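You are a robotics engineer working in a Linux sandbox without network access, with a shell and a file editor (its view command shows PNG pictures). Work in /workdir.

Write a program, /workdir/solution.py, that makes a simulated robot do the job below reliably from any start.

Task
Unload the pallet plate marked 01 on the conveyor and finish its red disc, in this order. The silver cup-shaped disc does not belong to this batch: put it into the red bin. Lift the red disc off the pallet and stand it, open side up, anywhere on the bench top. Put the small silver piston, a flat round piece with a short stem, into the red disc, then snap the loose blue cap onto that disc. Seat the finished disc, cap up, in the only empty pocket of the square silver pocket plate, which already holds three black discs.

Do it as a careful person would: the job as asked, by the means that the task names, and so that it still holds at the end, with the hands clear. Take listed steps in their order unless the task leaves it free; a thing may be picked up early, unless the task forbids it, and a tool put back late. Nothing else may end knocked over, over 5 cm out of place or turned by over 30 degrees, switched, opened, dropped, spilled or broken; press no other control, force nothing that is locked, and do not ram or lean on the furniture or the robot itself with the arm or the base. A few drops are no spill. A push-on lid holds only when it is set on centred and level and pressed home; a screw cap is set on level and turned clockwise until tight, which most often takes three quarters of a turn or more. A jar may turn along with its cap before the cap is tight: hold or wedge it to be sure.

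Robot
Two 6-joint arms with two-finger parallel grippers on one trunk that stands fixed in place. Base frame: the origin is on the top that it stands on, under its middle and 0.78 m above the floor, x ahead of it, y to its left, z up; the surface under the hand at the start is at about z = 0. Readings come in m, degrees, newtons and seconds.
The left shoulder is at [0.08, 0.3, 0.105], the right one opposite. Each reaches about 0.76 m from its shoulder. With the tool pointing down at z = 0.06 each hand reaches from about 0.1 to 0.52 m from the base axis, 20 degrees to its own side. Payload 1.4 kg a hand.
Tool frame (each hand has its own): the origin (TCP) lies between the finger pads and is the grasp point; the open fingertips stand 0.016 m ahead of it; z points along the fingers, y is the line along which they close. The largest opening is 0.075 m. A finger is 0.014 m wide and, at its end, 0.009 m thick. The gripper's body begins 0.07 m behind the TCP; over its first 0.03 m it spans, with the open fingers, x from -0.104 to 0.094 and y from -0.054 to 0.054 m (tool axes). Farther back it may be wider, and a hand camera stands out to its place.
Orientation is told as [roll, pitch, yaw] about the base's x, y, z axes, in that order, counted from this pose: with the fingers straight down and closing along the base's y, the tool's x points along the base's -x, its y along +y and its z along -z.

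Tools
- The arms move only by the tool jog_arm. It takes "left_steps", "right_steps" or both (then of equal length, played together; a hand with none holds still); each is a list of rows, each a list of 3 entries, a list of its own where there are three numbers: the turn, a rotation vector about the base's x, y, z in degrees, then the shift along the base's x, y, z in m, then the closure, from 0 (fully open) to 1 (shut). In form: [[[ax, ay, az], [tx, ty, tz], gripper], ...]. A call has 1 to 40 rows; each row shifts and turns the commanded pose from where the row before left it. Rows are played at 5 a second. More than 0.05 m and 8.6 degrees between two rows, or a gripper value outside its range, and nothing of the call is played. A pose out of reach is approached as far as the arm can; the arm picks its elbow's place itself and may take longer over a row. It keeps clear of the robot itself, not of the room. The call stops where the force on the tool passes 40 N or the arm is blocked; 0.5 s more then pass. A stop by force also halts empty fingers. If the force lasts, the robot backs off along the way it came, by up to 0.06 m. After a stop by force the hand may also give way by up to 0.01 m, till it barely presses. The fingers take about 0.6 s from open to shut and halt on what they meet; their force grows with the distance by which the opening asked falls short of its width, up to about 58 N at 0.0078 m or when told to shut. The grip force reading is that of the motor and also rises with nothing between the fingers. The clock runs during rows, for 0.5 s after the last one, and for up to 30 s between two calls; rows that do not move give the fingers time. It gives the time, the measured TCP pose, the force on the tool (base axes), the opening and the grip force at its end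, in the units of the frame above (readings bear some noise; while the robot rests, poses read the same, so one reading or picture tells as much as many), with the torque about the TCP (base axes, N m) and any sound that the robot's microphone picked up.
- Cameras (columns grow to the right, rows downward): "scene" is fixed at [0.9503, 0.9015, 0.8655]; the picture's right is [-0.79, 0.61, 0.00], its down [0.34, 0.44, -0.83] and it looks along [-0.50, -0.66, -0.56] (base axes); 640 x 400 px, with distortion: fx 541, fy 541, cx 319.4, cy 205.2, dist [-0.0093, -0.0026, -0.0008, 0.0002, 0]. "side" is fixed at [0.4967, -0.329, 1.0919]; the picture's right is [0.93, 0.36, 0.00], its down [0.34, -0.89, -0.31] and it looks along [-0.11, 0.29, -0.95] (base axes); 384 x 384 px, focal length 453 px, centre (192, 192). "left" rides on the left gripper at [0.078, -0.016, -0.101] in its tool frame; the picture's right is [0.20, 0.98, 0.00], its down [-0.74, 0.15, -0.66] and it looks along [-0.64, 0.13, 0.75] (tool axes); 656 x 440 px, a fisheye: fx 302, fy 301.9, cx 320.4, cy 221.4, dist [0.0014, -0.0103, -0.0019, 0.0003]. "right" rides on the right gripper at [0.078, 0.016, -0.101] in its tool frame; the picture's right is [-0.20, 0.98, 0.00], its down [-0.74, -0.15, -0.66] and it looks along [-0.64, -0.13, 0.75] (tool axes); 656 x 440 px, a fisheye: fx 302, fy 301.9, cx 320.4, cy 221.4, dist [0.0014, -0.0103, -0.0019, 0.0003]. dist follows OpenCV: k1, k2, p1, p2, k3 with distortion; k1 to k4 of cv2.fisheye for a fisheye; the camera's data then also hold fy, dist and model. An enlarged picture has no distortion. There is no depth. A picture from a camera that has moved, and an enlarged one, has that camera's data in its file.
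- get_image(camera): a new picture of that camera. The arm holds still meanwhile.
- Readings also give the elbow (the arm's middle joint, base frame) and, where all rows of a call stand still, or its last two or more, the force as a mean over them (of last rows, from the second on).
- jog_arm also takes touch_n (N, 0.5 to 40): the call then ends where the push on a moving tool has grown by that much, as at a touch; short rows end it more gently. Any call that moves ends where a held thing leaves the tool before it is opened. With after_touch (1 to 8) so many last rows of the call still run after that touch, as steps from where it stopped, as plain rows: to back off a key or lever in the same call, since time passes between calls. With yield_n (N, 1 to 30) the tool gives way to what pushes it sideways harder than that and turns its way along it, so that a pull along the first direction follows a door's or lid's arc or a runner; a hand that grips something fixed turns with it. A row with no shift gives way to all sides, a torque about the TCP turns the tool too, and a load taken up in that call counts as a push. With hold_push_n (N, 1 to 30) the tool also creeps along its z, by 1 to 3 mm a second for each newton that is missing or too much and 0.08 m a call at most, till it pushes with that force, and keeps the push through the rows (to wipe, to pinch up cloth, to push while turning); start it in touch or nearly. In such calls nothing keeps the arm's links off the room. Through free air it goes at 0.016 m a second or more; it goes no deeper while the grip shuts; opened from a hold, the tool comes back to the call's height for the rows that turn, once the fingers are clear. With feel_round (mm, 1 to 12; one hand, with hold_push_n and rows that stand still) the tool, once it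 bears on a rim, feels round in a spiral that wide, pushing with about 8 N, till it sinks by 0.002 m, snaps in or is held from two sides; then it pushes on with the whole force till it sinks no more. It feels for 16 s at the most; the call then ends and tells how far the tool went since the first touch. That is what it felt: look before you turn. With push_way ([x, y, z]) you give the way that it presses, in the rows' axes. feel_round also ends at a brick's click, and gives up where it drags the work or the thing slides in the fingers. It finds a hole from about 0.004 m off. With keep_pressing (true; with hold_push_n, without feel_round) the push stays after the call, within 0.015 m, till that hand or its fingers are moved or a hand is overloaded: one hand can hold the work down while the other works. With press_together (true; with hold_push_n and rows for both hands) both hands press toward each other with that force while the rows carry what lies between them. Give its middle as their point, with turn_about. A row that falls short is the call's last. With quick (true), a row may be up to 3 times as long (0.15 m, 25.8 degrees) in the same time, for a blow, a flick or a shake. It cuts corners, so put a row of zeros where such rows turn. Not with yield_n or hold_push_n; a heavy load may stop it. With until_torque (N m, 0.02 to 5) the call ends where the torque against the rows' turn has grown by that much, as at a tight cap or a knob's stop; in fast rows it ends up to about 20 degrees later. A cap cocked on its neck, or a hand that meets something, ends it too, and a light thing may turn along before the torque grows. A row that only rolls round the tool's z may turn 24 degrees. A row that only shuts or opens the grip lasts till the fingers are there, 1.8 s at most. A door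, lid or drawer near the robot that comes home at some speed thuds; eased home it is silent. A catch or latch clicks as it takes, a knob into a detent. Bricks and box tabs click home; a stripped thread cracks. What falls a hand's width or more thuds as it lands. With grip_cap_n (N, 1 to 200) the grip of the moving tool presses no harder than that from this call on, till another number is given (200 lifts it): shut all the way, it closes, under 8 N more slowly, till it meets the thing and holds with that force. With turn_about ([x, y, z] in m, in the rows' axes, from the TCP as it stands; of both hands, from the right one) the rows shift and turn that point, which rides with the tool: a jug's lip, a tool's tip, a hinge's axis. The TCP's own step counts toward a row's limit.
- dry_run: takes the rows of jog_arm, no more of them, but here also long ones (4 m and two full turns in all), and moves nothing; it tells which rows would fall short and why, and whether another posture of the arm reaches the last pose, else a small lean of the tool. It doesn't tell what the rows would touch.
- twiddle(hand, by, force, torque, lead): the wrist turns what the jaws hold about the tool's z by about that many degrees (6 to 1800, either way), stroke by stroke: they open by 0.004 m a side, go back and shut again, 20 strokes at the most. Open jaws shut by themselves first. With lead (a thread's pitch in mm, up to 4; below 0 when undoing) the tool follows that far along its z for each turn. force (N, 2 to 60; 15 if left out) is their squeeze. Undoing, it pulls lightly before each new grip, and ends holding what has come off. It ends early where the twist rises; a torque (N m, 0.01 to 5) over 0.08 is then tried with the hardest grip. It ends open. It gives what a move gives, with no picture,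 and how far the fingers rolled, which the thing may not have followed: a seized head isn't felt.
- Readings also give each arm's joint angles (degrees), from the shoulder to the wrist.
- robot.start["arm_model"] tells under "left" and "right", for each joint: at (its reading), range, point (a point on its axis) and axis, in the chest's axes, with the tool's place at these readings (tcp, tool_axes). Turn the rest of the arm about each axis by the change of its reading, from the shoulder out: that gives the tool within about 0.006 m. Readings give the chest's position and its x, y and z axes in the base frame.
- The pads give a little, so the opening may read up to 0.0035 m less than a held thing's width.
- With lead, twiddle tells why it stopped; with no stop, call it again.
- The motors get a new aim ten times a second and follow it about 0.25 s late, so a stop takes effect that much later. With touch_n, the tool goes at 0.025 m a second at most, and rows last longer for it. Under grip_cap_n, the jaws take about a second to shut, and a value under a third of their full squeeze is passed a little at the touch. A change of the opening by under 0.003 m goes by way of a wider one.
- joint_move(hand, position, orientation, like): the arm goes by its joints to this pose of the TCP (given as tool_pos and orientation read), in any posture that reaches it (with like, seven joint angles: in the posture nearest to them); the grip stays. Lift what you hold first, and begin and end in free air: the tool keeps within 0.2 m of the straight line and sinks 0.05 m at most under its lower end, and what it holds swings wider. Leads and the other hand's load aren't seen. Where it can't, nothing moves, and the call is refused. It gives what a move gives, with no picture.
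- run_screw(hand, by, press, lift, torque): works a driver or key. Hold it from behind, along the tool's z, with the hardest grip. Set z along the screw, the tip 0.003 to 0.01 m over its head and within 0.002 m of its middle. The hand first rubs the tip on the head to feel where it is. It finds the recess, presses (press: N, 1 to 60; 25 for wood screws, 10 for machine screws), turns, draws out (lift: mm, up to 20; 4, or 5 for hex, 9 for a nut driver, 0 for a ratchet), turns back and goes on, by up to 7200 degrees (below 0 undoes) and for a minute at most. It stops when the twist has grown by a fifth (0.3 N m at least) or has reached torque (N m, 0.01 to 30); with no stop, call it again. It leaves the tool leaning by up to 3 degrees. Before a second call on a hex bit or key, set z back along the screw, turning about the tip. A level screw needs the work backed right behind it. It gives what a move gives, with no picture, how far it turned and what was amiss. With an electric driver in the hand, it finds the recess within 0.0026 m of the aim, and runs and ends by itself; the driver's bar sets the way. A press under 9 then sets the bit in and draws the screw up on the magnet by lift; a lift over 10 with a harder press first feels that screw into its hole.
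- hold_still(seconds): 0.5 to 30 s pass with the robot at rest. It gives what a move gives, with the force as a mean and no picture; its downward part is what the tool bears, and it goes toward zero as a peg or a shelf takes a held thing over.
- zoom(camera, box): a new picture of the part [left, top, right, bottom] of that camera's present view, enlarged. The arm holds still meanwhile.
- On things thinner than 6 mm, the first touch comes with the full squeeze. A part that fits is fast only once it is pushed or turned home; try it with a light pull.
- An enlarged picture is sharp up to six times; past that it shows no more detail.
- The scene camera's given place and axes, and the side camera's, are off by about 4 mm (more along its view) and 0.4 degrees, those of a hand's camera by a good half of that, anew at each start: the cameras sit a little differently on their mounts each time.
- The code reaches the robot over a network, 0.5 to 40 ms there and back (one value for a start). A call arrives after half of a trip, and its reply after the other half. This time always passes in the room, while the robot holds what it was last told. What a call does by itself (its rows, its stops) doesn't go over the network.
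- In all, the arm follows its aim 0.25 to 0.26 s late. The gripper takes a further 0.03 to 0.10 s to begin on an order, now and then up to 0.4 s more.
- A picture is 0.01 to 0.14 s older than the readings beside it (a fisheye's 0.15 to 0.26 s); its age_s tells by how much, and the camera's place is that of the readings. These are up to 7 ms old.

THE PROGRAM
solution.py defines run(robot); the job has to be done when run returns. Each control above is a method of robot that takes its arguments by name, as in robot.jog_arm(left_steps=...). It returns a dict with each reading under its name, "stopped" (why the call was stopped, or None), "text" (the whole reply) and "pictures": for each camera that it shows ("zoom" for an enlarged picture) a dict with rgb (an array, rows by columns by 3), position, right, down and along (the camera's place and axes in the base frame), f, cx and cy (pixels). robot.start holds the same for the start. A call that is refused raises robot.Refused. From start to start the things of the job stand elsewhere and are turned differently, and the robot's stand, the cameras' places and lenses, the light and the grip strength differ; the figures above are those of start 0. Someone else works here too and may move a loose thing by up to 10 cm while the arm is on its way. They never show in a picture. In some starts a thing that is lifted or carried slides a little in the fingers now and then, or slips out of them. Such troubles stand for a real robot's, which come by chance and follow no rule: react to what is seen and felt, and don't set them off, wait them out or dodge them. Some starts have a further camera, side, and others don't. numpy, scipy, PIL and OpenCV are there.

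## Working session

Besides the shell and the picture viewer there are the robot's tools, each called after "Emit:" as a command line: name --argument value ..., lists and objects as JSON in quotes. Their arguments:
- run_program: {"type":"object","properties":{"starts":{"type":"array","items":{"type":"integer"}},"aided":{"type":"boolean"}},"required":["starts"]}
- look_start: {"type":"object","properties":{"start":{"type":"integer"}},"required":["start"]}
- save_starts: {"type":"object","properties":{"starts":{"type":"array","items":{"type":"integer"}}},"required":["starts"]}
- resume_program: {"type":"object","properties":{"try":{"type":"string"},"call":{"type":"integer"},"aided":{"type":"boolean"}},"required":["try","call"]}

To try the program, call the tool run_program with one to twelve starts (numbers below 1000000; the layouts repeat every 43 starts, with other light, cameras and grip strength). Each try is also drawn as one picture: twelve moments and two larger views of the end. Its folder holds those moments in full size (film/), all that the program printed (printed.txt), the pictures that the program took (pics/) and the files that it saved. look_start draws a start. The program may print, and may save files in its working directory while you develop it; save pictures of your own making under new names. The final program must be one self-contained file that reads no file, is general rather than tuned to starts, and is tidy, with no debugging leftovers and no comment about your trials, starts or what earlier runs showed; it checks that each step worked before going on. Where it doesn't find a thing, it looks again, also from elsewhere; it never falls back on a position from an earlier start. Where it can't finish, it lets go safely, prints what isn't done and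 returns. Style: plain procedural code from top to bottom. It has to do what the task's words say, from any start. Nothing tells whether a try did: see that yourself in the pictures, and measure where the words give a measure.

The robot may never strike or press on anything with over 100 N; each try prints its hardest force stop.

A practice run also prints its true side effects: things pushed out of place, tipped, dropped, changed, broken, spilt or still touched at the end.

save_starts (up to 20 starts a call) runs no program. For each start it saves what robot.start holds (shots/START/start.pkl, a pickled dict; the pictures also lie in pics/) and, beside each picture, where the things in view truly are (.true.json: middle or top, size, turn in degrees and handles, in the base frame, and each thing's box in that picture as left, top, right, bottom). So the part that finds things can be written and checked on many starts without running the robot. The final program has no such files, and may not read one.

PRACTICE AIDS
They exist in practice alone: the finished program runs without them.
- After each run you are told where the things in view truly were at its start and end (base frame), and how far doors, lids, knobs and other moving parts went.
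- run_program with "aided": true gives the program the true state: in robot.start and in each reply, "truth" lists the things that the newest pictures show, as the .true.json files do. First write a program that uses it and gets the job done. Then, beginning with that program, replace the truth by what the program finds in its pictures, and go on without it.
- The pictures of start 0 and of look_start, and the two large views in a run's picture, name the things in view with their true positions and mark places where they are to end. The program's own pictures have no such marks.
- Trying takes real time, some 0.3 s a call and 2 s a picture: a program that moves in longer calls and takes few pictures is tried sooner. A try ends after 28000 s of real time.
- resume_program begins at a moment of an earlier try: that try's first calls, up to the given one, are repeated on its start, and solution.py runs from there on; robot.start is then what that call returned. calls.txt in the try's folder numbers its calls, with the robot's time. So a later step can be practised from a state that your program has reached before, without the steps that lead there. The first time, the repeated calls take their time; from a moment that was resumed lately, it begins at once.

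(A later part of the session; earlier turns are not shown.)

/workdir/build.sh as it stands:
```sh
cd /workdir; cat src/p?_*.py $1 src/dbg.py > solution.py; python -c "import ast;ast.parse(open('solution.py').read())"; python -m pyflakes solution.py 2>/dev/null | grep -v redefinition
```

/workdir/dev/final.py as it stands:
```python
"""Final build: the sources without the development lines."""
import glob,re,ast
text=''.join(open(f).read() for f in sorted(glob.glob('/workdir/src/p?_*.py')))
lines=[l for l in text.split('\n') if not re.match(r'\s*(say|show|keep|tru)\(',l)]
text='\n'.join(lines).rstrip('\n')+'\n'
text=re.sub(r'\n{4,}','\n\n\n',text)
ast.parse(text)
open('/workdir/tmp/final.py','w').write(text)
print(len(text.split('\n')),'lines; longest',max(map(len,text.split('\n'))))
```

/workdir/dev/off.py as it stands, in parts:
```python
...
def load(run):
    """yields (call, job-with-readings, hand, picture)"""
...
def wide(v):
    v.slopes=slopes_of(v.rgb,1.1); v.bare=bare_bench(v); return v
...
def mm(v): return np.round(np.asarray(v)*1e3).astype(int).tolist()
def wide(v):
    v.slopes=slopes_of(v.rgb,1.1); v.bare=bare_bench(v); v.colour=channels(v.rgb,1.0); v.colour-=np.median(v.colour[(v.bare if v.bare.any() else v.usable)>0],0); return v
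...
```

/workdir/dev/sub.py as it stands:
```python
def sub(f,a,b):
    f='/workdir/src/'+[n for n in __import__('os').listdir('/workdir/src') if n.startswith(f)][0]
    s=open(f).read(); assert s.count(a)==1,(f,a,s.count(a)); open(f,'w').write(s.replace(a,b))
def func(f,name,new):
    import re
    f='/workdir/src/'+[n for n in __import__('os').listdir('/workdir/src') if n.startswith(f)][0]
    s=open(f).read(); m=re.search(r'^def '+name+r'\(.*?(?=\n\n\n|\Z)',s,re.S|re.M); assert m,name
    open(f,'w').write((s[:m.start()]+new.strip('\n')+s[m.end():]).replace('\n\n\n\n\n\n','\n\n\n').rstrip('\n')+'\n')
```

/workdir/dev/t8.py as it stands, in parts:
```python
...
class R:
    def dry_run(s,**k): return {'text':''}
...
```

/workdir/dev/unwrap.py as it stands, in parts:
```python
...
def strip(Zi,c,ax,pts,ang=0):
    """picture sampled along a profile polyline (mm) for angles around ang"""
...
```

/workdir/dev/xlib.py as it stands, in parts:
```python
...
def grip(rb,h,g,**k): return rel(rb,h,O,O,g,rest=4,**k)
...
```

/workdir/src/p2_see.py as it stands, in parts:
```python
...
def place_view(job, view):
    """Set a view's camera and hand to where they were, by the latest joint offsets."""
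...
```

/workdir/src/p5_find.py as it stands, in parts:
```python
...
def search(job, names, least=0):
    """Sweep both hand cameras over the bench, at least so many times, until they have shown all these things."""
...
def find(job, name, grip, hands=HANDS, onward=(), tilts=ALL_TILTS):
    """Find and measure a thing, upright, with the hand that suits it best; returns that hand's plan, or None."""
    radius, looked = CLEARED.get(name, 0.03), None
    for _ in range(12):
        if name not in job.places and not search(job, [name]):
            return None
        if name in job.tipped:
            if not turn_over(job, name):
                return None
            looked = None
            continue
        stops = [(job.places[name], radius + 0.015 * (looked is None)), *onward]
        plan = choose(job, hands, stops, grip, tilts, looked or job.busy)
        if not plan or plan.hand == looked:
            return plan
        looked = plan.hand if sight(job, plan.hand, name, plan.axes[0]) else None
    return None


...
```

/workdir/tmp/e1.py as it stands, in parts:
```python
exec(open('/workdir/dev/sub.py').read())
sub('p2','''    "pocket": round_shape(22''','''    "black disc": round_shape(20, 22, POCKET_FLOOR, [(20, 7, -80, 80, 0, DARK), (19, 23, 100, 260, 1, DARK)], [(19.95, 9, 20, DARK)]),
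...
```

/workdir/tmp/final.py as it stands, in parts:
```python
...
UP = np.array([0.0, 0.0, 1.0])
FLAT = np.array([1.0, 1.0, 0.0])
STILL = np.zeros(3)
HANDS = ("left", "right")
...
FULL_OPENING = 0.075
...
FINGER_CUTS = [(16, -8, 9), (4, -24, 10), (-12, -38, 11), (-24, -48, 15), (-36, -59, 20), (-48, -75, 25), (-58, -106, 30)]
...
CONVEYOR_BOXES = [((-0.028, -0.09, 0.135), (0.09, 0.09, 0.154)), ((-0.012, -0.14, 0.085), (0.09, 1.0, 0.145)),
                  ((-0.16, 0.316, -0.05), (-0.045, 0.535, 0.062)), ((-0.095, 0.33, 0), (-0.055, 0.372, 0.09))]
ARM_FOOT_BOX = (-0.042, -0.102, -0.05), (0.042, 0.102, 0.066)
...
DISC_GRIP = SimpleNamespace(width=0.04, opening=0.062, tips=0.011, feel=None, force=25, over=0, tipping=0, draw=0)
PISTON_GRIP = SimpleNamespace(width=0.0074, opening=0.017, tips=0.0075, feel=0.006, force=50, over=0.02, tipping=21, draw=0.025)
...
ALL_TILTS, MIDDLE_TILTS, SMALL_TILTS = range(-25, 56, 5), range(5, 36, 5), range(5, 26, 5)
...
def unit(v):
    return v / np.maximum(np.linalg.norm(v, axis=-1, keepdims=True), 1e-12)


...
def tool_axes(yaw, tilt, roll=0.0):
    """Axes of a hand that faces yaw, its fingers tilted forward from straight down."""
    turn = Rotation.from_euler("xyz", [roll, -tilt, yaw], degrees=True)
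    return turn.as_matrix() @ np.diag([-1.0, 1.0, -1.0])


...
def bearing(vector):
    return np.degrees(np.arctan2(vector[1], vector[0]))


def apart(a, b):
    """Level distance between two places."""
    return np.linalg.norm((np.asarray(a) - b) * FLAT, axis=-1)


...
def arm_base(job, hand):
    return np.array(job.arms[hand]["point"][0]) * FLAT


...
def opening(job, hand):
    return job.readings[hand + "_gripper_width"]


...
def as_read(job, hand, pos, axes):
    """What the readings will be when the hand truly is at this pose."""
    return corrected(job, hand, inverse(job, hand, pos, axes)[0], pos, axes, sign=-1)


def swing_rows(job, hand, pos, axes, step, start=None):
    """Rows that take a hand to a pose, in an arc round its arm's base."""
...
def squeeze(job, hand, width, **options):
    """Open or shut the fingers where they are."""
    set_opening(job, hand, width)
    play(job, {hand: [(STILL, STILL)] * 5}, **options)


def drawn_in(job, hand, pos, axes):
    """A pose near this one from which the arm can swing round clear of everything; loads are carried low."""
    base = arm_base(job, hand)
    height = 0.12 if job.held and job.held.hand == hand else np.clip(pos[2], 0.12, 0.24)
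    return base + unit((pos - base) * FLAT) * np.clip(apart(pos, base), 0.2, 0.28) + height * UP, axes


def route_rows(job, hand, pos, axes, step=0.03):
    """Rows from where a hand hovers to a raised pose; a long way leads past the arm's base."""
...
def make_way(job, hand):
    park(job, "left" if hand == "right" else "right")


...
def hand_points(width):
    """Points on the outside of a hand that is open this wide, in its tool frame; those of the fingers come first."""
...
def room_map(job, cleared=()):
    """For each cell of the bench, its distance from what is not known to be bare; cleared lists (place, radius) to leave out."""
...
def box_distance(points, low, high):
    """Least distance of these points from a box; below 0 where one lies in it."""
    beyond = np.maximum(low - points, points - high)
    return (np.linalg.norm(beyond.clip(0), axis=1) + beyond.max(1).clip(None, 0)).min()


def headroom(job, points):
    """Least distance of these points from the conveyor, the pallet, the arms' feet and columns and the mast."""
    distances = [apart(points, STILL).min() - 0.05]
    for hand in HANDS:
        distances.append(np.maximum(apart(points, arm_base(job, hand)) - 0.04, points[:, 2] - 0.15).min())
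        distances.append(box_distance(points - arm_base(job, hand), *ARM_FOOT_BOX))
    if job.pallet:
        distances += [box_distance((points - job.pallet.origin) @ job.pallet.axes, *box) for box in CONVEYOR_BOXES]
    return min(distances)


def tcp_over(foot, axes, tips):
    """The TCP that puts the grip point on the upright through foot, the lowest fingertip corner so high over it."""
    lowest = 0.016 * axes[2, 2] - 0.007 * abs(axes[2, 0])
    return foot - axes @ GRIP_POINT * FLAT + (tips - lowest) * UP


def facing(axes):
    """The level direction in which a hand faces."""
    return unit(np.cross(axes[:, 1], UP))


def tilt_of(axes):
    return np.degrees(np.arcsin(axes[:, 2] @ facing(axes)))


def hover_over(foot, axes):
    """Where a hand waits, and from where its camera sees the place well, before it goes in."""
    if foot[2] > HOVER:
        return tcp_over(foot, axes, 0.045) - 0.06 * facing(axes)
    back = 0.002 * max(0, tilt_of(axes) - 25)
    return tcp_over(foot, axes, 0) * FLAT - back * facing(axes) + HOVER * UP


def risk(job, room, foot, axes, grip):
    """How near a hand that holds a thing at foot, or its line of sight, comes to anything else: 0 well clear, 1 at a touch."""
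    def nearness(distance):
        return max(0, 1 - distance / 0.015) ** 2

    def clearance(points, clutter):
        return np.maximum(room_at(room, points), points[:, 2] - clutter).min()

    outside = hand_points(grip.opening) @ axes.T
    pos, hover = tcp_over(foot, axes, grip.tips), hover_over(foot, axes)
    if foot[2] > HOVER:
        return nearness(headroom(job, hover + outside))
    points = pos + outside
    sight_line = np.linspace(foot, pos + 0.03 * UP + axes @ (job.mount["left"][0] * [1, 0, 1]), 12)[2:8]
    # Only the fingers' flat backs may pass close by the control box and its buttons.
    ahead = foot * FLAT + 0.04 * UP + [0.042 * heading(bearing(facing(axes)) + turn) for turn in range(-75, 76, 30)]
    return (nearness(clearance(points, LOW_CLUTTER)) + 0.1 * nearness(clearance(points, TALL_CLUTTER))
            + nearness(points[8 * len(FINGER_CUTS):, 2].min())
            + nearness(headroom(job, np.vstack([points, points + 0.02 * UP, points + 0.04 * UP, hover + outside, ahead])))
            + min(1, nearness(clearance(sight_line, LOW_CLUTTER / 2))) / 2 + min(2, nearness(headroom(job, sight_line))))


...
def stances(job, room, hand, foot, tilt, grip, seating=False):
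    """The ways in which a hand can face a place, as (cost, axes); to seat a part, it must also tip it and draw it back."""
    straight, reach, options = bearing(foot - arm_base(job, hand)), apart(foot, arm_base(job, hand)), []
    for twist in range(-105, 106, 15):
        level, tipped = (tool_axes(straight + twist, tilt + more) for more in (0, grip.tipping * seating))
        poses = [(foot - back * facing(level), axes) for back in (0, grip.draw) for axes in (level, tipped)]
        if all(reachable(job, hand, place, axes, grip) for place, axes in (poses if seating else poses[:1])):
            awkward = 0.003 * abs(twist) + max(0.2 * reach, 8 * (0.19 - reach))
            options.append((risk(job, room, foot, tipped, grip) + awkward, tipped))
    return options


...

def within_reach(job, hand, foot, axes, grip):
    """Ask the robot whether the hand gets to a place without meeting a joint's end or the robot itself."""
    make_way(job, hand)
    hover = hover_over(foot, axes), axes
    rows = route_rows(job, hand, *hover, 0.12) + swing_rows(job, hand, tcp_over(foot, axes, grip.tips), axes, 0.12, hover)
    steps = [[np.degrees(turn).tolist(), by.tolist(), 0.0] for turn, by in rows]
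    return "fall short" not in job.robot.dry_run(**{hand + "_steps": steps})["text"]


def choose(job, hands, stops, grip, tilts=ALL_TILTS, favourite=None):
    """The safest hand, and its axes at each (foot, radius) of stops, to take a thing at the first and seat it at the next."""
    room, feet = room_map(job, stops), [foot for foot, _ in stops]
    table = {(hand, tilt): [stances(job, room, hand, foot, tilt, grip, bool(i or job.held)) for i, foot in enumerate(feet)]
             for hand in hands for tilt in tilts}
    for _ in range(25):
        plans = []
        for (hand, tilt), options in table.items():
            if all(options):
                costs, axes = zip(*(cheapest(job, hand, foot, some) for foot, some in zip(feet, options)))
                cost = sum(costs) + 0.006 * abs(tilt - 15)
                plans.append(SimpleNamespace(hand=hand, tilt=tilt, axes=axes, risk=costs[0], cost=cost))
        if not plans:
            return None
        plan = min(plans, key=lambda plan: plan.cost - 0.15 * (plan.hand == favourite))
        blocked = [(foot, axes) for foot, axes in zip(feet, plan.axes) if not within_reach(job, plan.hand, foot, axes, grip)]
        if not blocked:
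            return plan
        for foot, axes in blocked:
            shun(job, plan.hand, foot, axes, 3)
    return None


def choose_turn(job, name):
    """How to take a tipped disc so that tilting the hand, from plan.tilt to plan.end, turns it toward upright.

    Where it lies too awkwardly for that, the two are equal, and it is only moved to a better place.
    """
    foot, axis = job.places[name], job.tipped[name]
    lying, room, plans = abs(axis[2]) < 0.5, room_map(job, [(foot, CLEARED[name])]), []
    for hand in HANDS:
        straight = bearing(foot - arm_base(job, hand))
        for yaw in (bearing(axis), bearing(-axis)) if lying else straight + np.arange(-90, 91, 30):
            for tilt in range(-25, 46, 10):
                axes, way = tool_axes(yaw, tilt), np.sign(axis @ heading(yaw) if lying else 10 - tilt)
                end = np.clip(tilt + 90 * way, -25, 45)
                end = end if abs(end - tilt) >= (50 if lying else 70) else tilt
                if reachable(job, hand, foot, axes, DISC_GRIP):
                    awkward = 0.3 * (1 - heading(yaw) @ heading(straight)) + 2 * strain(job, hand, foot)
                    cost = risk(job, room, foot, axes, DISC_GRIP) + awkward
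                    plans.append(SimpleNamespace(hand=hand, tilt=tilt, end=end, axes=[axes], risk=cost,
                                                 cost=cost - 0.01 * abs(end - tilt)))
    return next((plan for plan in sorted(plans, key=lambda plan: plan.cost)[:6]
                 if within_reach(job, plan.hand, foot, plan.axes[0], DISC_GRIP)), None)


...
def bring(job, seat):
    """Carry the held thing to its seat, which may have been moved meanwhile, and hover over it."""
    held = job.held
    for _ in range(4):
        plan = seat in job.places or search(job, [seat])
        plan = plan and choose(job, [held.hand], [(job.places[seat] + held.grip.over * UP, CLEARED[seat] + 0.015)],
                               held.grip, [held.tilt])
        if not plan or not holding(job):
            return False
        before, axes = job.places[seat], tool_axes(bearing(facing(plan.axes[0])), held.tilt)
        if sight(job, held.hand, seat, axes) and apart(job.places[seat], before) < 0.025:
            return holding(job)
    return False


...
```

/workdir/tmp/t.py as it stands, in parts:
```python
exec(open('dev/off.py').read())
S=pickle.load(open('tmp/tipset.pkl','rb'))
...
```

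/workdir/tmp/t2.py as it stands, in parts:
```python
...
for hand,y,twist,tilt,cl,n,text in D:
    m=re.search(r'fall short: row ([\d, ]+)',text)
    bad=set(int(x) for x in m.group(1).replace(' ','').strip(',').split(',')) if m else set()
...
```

```bash
cd /workdir; cat > tmp/t3.py <<'EOF'
exec(open('dev/off.py').read())
import re
job,_,L,_=load('runs/052_start125')
D=pickle.load(open('runs/052_start125/dry.pkl','rb'))
S=[]
for hand,y,twist,tilt,cl,n,text in D:
    if cl==0: continue
    m=re.search(r'fall short: row ([\d, ]+)',text)
    bad=set(int(x) for x in m.group(1).replace(' ','').strip(',').split(',')) if m else set()
    why=re.search(r'\(row (\d+): (.*?);',text)
    if why and ('body' not in why.group(2) or int(why.group(1))<n): continue
    axes=tool_axes(bearing(np.array([0.131,y,0])-arm_base(job,hand))+twist,tilt)
    for i in range(19):
        S.append((hand,tcp_over(np.array([.18-.005*i,y,0]),axes,.004),axes,n+i in bad,twist,tilt,y,.18-.005*i))
        if n+i in bad and n+i-2 in bad: break
pickle.dump(S,open('tmp/S.pkl','wb'))
print(len(S),sum(s[3] for s in S))
# boundary poses: print finger-tip positions of the first bad pose
last=None
for a,b in zip(S,S[1:]):
    if a[4:7]==b[4:7] and not a[3] and b[3] and a[6]==.204:
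        pos=(a[1]+b[1])/2; ax=a[2]
        tips=[pos+ax@np.array([0,s*.042,.016]) for s in(1,-1)]
        P=pos+hand_points(.075)@ax.T
        d=[box_distance(P[i:i+1]-arm_base(job,'left'),*ARM_FOOT_BOX) for i in range(len(P))]
        print(a[0][0],a[4],a[5],mm(tips[0]),mm(tips[1]),'%.0f'%(min(d)*1e3),mm(hand_points(.075)[np.argmin(d)]))
EOF
python tmp/t3.py | head -120
```

```text
3868 1166
r -60 15 [128, 243, 6] [159, 166, 6] -0 [7, 62, -48]
r -60 25 [134, 244, 7] [165, 166, 7] -4 [7, 62, -48]
r -60 45 [165, 244, 9] [196, 166, 9] -5 [10, 68, -68]
r -40 15 [130, 236, 6] [187, 174, 6] -0 [7, 62, -48]
r -40 25 [141, 237, 7] [197, 174, 7] 0 [7, 62, -48]
r -40 35 [147, 237, 8] [203, 175, 8] -1 [7, 68, -58]
r -20 15 [126, 225, 6] [200, 185, 6] -0 [7, 62, -48]
r -20 25 [126, 226, 7] [201, 186, 7] -4 [7, 62, -48]
r -20 35 [127, 226, 8] [201, 187, 8] -4 [7, 58, -36]
r -20 45 [127, 227, 9] [201, 187, 9] 0 [7, 52, -24]
r -20 55 [127, 227, 10] [202, 188, 10] -1 [-26, 58, -36]
r -20 65 [128, 228, 10] [202, 188, 10] -5 [-26, 58, -36]
r -20 75 [128, 228, 11] [202, 189, 11] 1 [-20, 52, -24]
r 0 35 [116, 213, 8] [199, 201, 8] -0 [-26, 58, -36]
r 0 45 [111, 213, 9] [195, 202, 9] -3 [-20, 52, -24]
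r 0 55 [111, 214, 10] [195, 202, 10] 1 [-16, 48, -12]
r 0 65 [112, 214, 10] [195, 203, 10] 1 [-16, 48, -12]
r 0 75 [107, 215, 11] [190, 203, 11] -3 [7, 48, 4]
r 20 25 [121, 197, 7] [203, 215, 7] 4 [-26, 58, -36]
r 20 35 [116, 198, 8] [198, 216, 8] 8 [-8, 48, 4]
r 20 45 [106, 199, 9] [188, 216, 9] -0 [0, 46, 16]
r 20 55 [101, 199, 10] [183, 217, 10] -2 [-8, 42, 16]
r 20 65 [100, 200, 10] [183, 217, 10] -2 [-8, 42, 16]
r 20 75 [90, 200, 11] [173, 217, 11] -4 [-8, 42, 16]
r 40 15 [131, 183, 6] [202, 227, 6] 8 [-59, 42, -36]
r 40 25 [126, 184, 7] [197, 228, 7] 10 [-48, 42, -24]
r 40 35 [105, 184, 8] [177, 229, 8] 1 [-38, 42, -12]
r 40 45 [95, 185, 9] [166, 229, 9] 6 [-24, 42, 4]
r 40 55 [85, 185, 10] [156, 230, 10] 9 [-8, 42, 16]
r 40 65 [74, 186, 10] [146, 230, 10] 9 [-8, 42, 16]
r 60 15 [126, 172, 6] [177, 238, 6] 4 [-48, 42, -24]
r 60 25 [110, 172, 7] [162, 238, 7] 9 [-48, 42, -24]
r 60 35 [84, 173, 8] [136, 239, 8] 15 [-48, 42, -24]
l -100 5 [186, 166, 5] [148, 241, 5] -2 [-59, -42, -36]
l -100 15 [180, 166, 6] [143, 241, 6] 6 [-59, -42, -36]
l -80 -35 [210, 177, 8] [149, 235, 8] -4 [-34, -62, -48]
l -80 -25 [209, 177, 7] [148, 234, 7] -8 [-34, -62, -48]
l -80 -15 [209, 176, 6] [148, 234, 6] -3 [-34, -62, -48]
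l -80 -5 [208, 175, 5] [147, 233, 5] 3 [-34, -62, -48]
l -80 5 [198, 175, 5] [137, 233, 5] 5 [-48, -42, -24]
l -80 15 [197, 174, 6] [136, 232, 6] 7 [-59, -42, -36]
l -80 25 [192, 174, 7] [131, 231, 7] 11 [-48, -42, -24]
l -60 -35 [197, 190, 8] [120, 223, 8] -6 [7, -58, -36]
l -60 -25 [202, 189, 7] [125, 223, 7] 2 [7, -62, -48]
l -60 -15 [202, 188, 6] [125, 222, 6] 1 [-20, -52, -24]
l -60 -5 [201, 188, 5] [124, 221, 5] -1 [-26, -58, -36]
l -60 5 [196, 187, 5] [119, 220, 5] -6 [-26, -58, -36]
l -60 15 [195, 186, 6] [118, 220, 6] -2 [-26, -58, -36]
l -60 25 [190, 185, 7] [113, 219, 7] -1 [-26, -58, -36]
l -60 35 [190, 185, 8] [113, 218, 8] 0 [-26, -58, -36]
l -60 45 [190, 184, 9] [113, 218, 9] 4 [-26, -58, -36]
l -40 -35 [185, 204, 8] [101, 209, 8] -7 [7, -48, 4]
l -40 -25 [190, 204, 7] [106, 209, 7] -3 [7, -48, -12]
l -40 -15 [195, 203, 6] [111, 208, 6] -4 [7, -58, -36]
l -40 -5 [199, 202, 5] [116, 207, 5] -2 [7, -58, -36]
l -40 5 [204, 201, 5] [121, 206, 5] 2 [7, -62, -48]
l -40 15 [204, 200, 6] [120, 205, 6] -0 [7, -62, -48]
l -40 25 [204, 199, 7] [120, 204, 7] 0 [7, -62, -48]
l -40 35 [204, 199, 8] [120, 204, 8] -1 [7, -68, -58]
l -40 45 [209, 198, 9] [125, 203, 9] 1 [10, -68, -68]
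l -20 -35 [142, 219, 8] [61, 195, 8] -4 [7, -38, 16]
l -20 -25 [157, 218, 7] [77, 194, 7] -3 [7, -38, 16]
l -20 -15 [187, 217, 6] [107, 193, 6] -1 [7, -46, 16]
l -20 -5 [208, 216, 5] [127, 192, 5] 12 [7, -62, -48]
l -20 5 [218, 216, 5] [137, 192, 5] 12 [7, -62, -48]
l 0 -15 [180, 230, 6] [113, 180, 6] 14 [7, -38, 16]
l 0 -5 [211, 229, 5] [143, 179, 5] 37 [7, -46, 16]
l 40 -15 [101, 245, 6] [81, 163, 6] -9 [7, 38, 16]
l 40 -5 [107, 245, 5] [87, 163, 5] -3 [7, 38, 16]
l 40 5 [123, 245, 5] [103, 163, 5] 8 [7, 38, -48]
l 40 15 [139, 245, 6] [119, 163, 6] 13 [7, 38, -48]
l 40 25 [159, 244, 7] [140, 163, 7] 2 [92, 0, -94]
l 60 -35 [90, 245, 8] [99, 162, 8] -18 [7, 46, 16]
l 60 -25 [96, 245, 7] [105, 162, 7] -13 [7, 46, 16]
l 60 -15 [101, 246, 6] [111, 162, 6] -8 [7, 46, 16]
l 60 -5 [117, 246, 5] [127, 162, 5] 8 [7, 46, 16]
l 60 5 [128, 246, 5] [138, 162, 5] 12 [7, 62, -48]
l 60 15 [139, 246, 6] [149, 162, 6] 12 [7, 62, -48]
l 60 25 [150, 246, 7] [159, 163, 7] 2 [92, 34, -94]
l 60 35 [151, 246, 8] [160, 163, 8] -1 [7, 68, -58]
l 60 45 [176, 246, 9] [186, 163, 9] -17 [92, 34, -94]
l 80 -35 [96, 240, 8] [134, 165, 8] -13 [7, 46, 16]
l 80 -25 [97, 241, 7] [134, 165, 7] -13 [7, 46, 16]
l 80 -15 [108, 241, 6] [145, 166, 6] -2 [7, 46, 16]
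l 80 -5 [118, 241, 5] [156, 166, 5] 7 [7, 62, -48]
l 80 5 [124, 242, 5] [162, 167, 5] 3 [7, 62, -48]
l 80 15 [130, 242, 6] [167, 167, 6] -0 [7, 62, -48]
l 80 25 [136, 243, 7] [173, 167, 7] -4 [7, 62, -48]
l 80 35 [146, 243, 8] [184, 168, 8] -3 [7, 62, -48]
l 100 -35 [100, 231, 8] [161, 173, 8] -9 [7, 46, 16]
l 100 -25 [106, 231, 7] [167, 174, 7] -4 [7, 46, 16]
l 100 -15 [111, 232, 6] [172, 174, 6] 1 [7, 46, 16]
l 100 -5 [117, 233, 5] [178, 175, 5] 2 [7, 58, -36]
l 100 5 [122, 233, 5] [183, 175, 5] 1 [7, 58, -36]
l 100 15 [128, 234, 6] [189, 176, 6] -0 [7, 62, -48]
l 100 25 [133, 234, 7] [194, 177, 7] -4 [7, 62, -48]
l 120 -35 [108, 218, 8] [185, 185, 8] -1 [7, 62, -48]
l 120 -25 [113, 219, 7] [190, 185, 7] 2 [7, 62, -48]
l 120 -15 [113, 220, 6] [190, 186, 6] -0 [7, 58, -36]
l 120 -5 [119, 220, 5] [196, 187, 5] 2 [7, 58, -36]
l 120 5 [119, 221, 5] [196, 188, 5] -2 [7, 58, -36]
```

```bash
cd /workdir; cat > tmp/e.py <<'EOF'
exec(open('/workdir/dev/sub.py').read())
func('p4','headroom','''
def headroom(job, points):
    """Least distance of these points from the conveyor, the pallet, the arms' columns and the mast."""
    distances = [apart(points, STILL).min() - 0.05]
    distances += [np.maximum(apart(points, arm_base(job, hand)) - 0.04, points[:, 2] - 0.15).min() for hand in HANDS]
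    if job.pallet:
        distances += [box_distance((points - job.pallet.origin) @ job.pallet.axes, *box) for box in CONVEYOR_BOXES]
    return min(distances)


def foot_room(job, hand, pos, axes, width):
    """Least distance of a hand from the arms' feet as the robot, which keeps clear of them, reckons it."""
    pos, axes = as_read(job, hand, pos, axes)
    points = pos + hand_points(width) @ axes.T
    return min(box_distance(points - arm_base(job, who), *ARM_FOOT_BOX) for who in HANDS)
''')
sub('p4','def risk(job, room, foot, axes, grip):','def risk(job, room, hand, foot, axes, grip):')
sub('p4','''            + nearness(points[8 * len(FINGER_CUTS):, 2].min())
''','''            + nearness(points[8 * len(FINGER_CUTS):, 2].min()) + nearness(foot_room(job, hand, pos, axes, grip.opening))
''')
sub('p4','risk(job, room, foot, tipped, grip)','risk(job, room, hand, foot, tipped, grip)')
sub('p4','risk(job, room, foot, axes, DISC_GRIP)','risk(job, room, hand, foot, axes, DISC_GRIP)')
sub('p1','''    return base + unit((pos - base) * FLAT) * np.clip(apart(pos, base), 0.2, 0.28) + height * UP, axes''',
'''    reach = np.clip(apart(pos, base), 0.2 + 0.002 * max(0, tilt_of(axes) - 15), 0.28)
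    return base + unit((pos - base) * FLAT) * reach + height * UP, axes''')
sub('p4','''def choose(job, hands, stops, grip, tilts=ALL_TILTS, favourite=None):''','''def choose(job, hands, stops, grip, tilts=ALL_TILTS, favourite=None, bonus=0.0):''')
sub('p4','plan.cost - 0.15 * (plan.hand == favourite)','plan.cost - bonus * (plan.hand == favourite)')
sub('p5','''    for _ in range(12):
        if name not in job.places''','''    for count in range(12):
        if name not in job.places''')
sub('p5','tilts, looked or job.busy)','tilts, looked or job.busy, 0.15 * max(1, count))')
EOF
python tmp/e.py; sh build.sh; python - <<'EOF'
exec(open('/workdir/dev/off.py').read())
job,V,L,_=load('/workdir/runs/051_start125')
job.views=[wide(v) for v in V if v.fisheye is not None and v.call in(19,100,115)]
for hand,off,foot in(('right',[0,1.1,0,1.1,1.7,.7,-.3],[.1175,.210,0]),('left',[0,-.7,0,.6,-4.3,.5,-1],[.150,.204,0])):
    job.offset[hand]=np.array(off,float); foot=np.array(foot)
    for v in job.views: place_view(job,v)
    room=room_map(job,[(foot,.021)]); t=time.time()
    R=[(round(c,2),tilt,round((bearing(facing(a))-bearing(foot-arm_base(job,hand))+180)%360-180),round(foot_room(job,hand,tcp_over(foot,a,.0075),a,.017)*1e3)) for tilt in ALL_TILTS for c,a in stances(job,room,hand,foot,tilt,PISTON_GRIP)]
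    print(hand,time.time()-t,mm(as_read(job,hand,foot,tool_axes(120,45))[0]),sorted(R)[:14])
EOF
```

```text
right 0.796159029006958 [118, 223, 20] [(np.float64(1.15), 50, 45, 1), (np.float64(1.32), 45, 45, -1), (np.float64(1.39), 45, 30, -1), (np.float64(1.39), 50, 30, -1), (np.float64(1.45), 40, 30, -2), (np.float64(1.53), 40, 45, -2), (np.float64(1.54), 35, 30, -2), (np.float64(1.57), 50, 15, -3), (np.float64(1.59), 45, 15, -3), (np.float64(1.63), 40, 15, -3), (np.float64(1.68), 35, 15, -3), (np.float64(1.75), 35, 45, -3), (np.float64(1.86), 30, 30, -3), (np.float64(1.96), 50, 0, -5)]
left 1.5053904056549072 [142, 213, 10] [(np.float64(0.71), -15, 60, 22), (np.float64(0.71), -10, 60, 22), (np.float64(0.76), 0, 45, 26), (np.float64(0.8), -5, 60, 22), (np.float64(0.87), -5, 45, 26), (np.float64(0.93), -20, 75, 19), (np.float64(0.93), -15, 75, 18), (np.float64(0.95), -10, 45, 26), (np.float64(0.95), -10, 75, 18), (np.float64(0.95), -5, 75, 18), (np.float64(0.96), 5, 45, 26), (np.float64(1.0), 0, 60, 22), (np.float64(1.07), -15, 45, 26), (np.float64(1.1), -15, -15, 18)]
```

```bash
cd /workdir; cat > tmp/t4.py <<'EOF'
exec(open('/workdir/dev/off.py').read())
job,V,L,_=load('/workdir/runs/051_start125')
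job.views=[wide(v) for v in V if v.fisheye is not None and v.call in(19,100,115)]
job.offset['right']=np.array([0,1.1,0,1.1,1.7,.7,-.3]); job.offset['left']=np.array([0,-.7,0,.6,-4.3,.5,-1])
for v in job.views: place_view(job,v)
for hand in HANDS:
  for foot in([.1175,.210,0],[.131,.204,0],[.150,.204,0]):
    foot=np.array(foot)
    room=room_map(job,[(foot,.021),(np.array([.1175,.210,0]),.021)]); t=time.time()
    R=[(round(float(c),2),tilt,round((bearing(facing(a))-bearing(foot-arm_base(job,hand))+180)%360-180),round(foot_room(job,hand,tcp_over(foot,a,.0075),a,.017)*1e3)) for tilt in ALL_TILTS for c,a in stances(job,room,hand,foot,tilt,PISTON_GRIP)]
    print(hand,mm(foot),mm(as_read(job,hand,foot,tool_axes(120,45) if hand=='right' else tool_axes(-20,-10))[0]),sorted(R)[:8])
EOF
python tmp/t4.py
```

```text
left [118, 210, 0] [106, 218, 7] [(2.85, 0, 60, -6), (2.95, 5, 60, -7), (2.97, -5, 60, -7), (3.01, -10, 60, -7), (3.59, 10, 60, -9), (3.61, 0, 45, -6), (3.61, 5, 45, -7), (3.63, 10, 45, -9)]
left [131, 204, 0] [119, 212, 7] [(1.04, -15, 45, 7), (1.1, 5, 45, 7), (1.11, 0, 45, 6), (1.12, -10, 45, 6), (1.12, 0, 60, 6), (1.14, -5, 45, 6), (1.17, -5, 60, 5), (1.2, -10, 60, 5)]
left [150, 204, 0] [138, 211, 7] [(0.56, -15, -30, 15), (0.61, 5, 45, 26), (0.61, 10, 45, 22), (0.62, -15, -45, 13), (0.63, -10, -45, 13), (0.65, -10, 60, 22), (0.65, -5, -45, 12), (0.65, -5, 60, 22)]
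right [118, 210, 0] [118, 223, 20] [(1.15, 50, 45, 1), (1.32, 45, 45, -1), (1.39, 45, 30, -1), (1.39, 50, 30, -1), (1.45, 40, 30, -2), (1.53, 40, 45, -2), (1.54, 35, 30, -2), (1.57, 50, 15, -3)]
right [131, 204, 0] [132, 217, 20] [(0.22, 45, 30, 12), (0.23, 40, 30, 12), (0.23, 45, 15, 11), (0.24, 50, 15, 11), (0.24, 50, 30, 12), (0.25, 35, 30, 11), (0.25, 40, 15, 10), (0.26, 35, 15, 10)]
right [150, 204, 0] [152, 217, 20] [(0.1, 25, 0, 17), (0.1, 30, 0, 17), (0.1, 35, 0, 17), (0.1, 40, 0, 19), (0.1, 45, 0, 20), (0.11, 20, 0, 17), (0.12, 50, 0, 21), (0.15, 20, -15, 14)]
```

```bash
cd /workdir; cat > tmp/e.py <<'EOF'
exec(open('/workdir/dev/sub.py').read())
func('p4','within_reach','''
def within_reach(job, hand, foot, axes, grip, down=True):
    """Ask the robot whether the hand gets over a place, and down to it, without meeting a joint's end or the robot itself."""
    make_way(job, hand)
    hover, pos = (hover_over(foot, axes), axes), tcp_over(foot, axes, grip.tips)
    # The robot reckons with the fingers as they stand, which matters beside an arm's foot.
    if not job.held and abs(opening(job, hand) - grip.opening) > 0.003 and foot_room(job, hand, pos, axes, FULL_OPENING) < 0.015:
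        squeeze(job, hand, grip.opening)
    rows = route_rows(job, hand, *hover, 0.12) + swing_rows(job, hand, pos, axes, 0.12, hover) * down
    steps = [[np.degrees(turn).tolist(), by.tolist(), 0.0] for turn, by in rows]
    return "fall short" not in job.robot.dry_run(**{hand + "_steps": steps})["text"]
''')
sub('p4','''def choose(job, hands, stops, grip, tilts=ALL_TILTS, favourite=None, bonus=0.0):
    """The safest hand, and its axes at each (foot, radius) of stops, to take a thing at the first and seat it at the next."""
''','''def choose(job, hands, stops, grip, tilts, looked, bonus=0.0):
    """The safest hand, and its axes at each (foot, radius) of stops, to take a thing at the first and seat it at the next.

    The hand that has looked at the thing gets the bonus; another one sees it a little elsewhere and need only get over it.
    """
''')
sub('p4','plan.cost - bonus * (plan.hand == favourite)','plan.cost - bonus * (plan.hand == (looked or job.busy))')
sub('p4','''        blocked = [(foot, axes) for foot, axes in zip(feet, plan.axes) if not within_reach(job, plan.hand, foot, axes, grip)]
''','''        blocked = [(foot, axes) for foot, axes, down in zip(feet, plan.axes, (plan.hand == looked, True))
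                   if not within_reach(job, plan.hand, foot, axes, grip, down)]
''')
sub('p5','tilts, looked or job.busy, 0.15 * max(1, count))','tilts, looked, 0.15 * max(1, count))')
sub('p6','held.grip, [held.tilt])','held.grip, [held.tilt], held.hand)')
EOF
python tmp/e.py; sh build.sh; python dev/final.py; python dev/lint.py; grep -n "choose(" src/p*.py
```

```text
1733 lines; longest 130
unused top: []
job attrs unused []
long lines 0
src/p4_plan.py:137:def choose(job, hands, stops, grip, tilts, looked, bonus=0.0):
src/p5_find.py:170:        plan = choose(job, hands, stops, grip, tilts, looked, 0.15 * max(1, count))
src/p6_hand.py:149:        plan = plan and choose(job, [held.hand], [(job.places[seat] + held.grip.over * UP, CLEARED[seat] + 0.015)],
```

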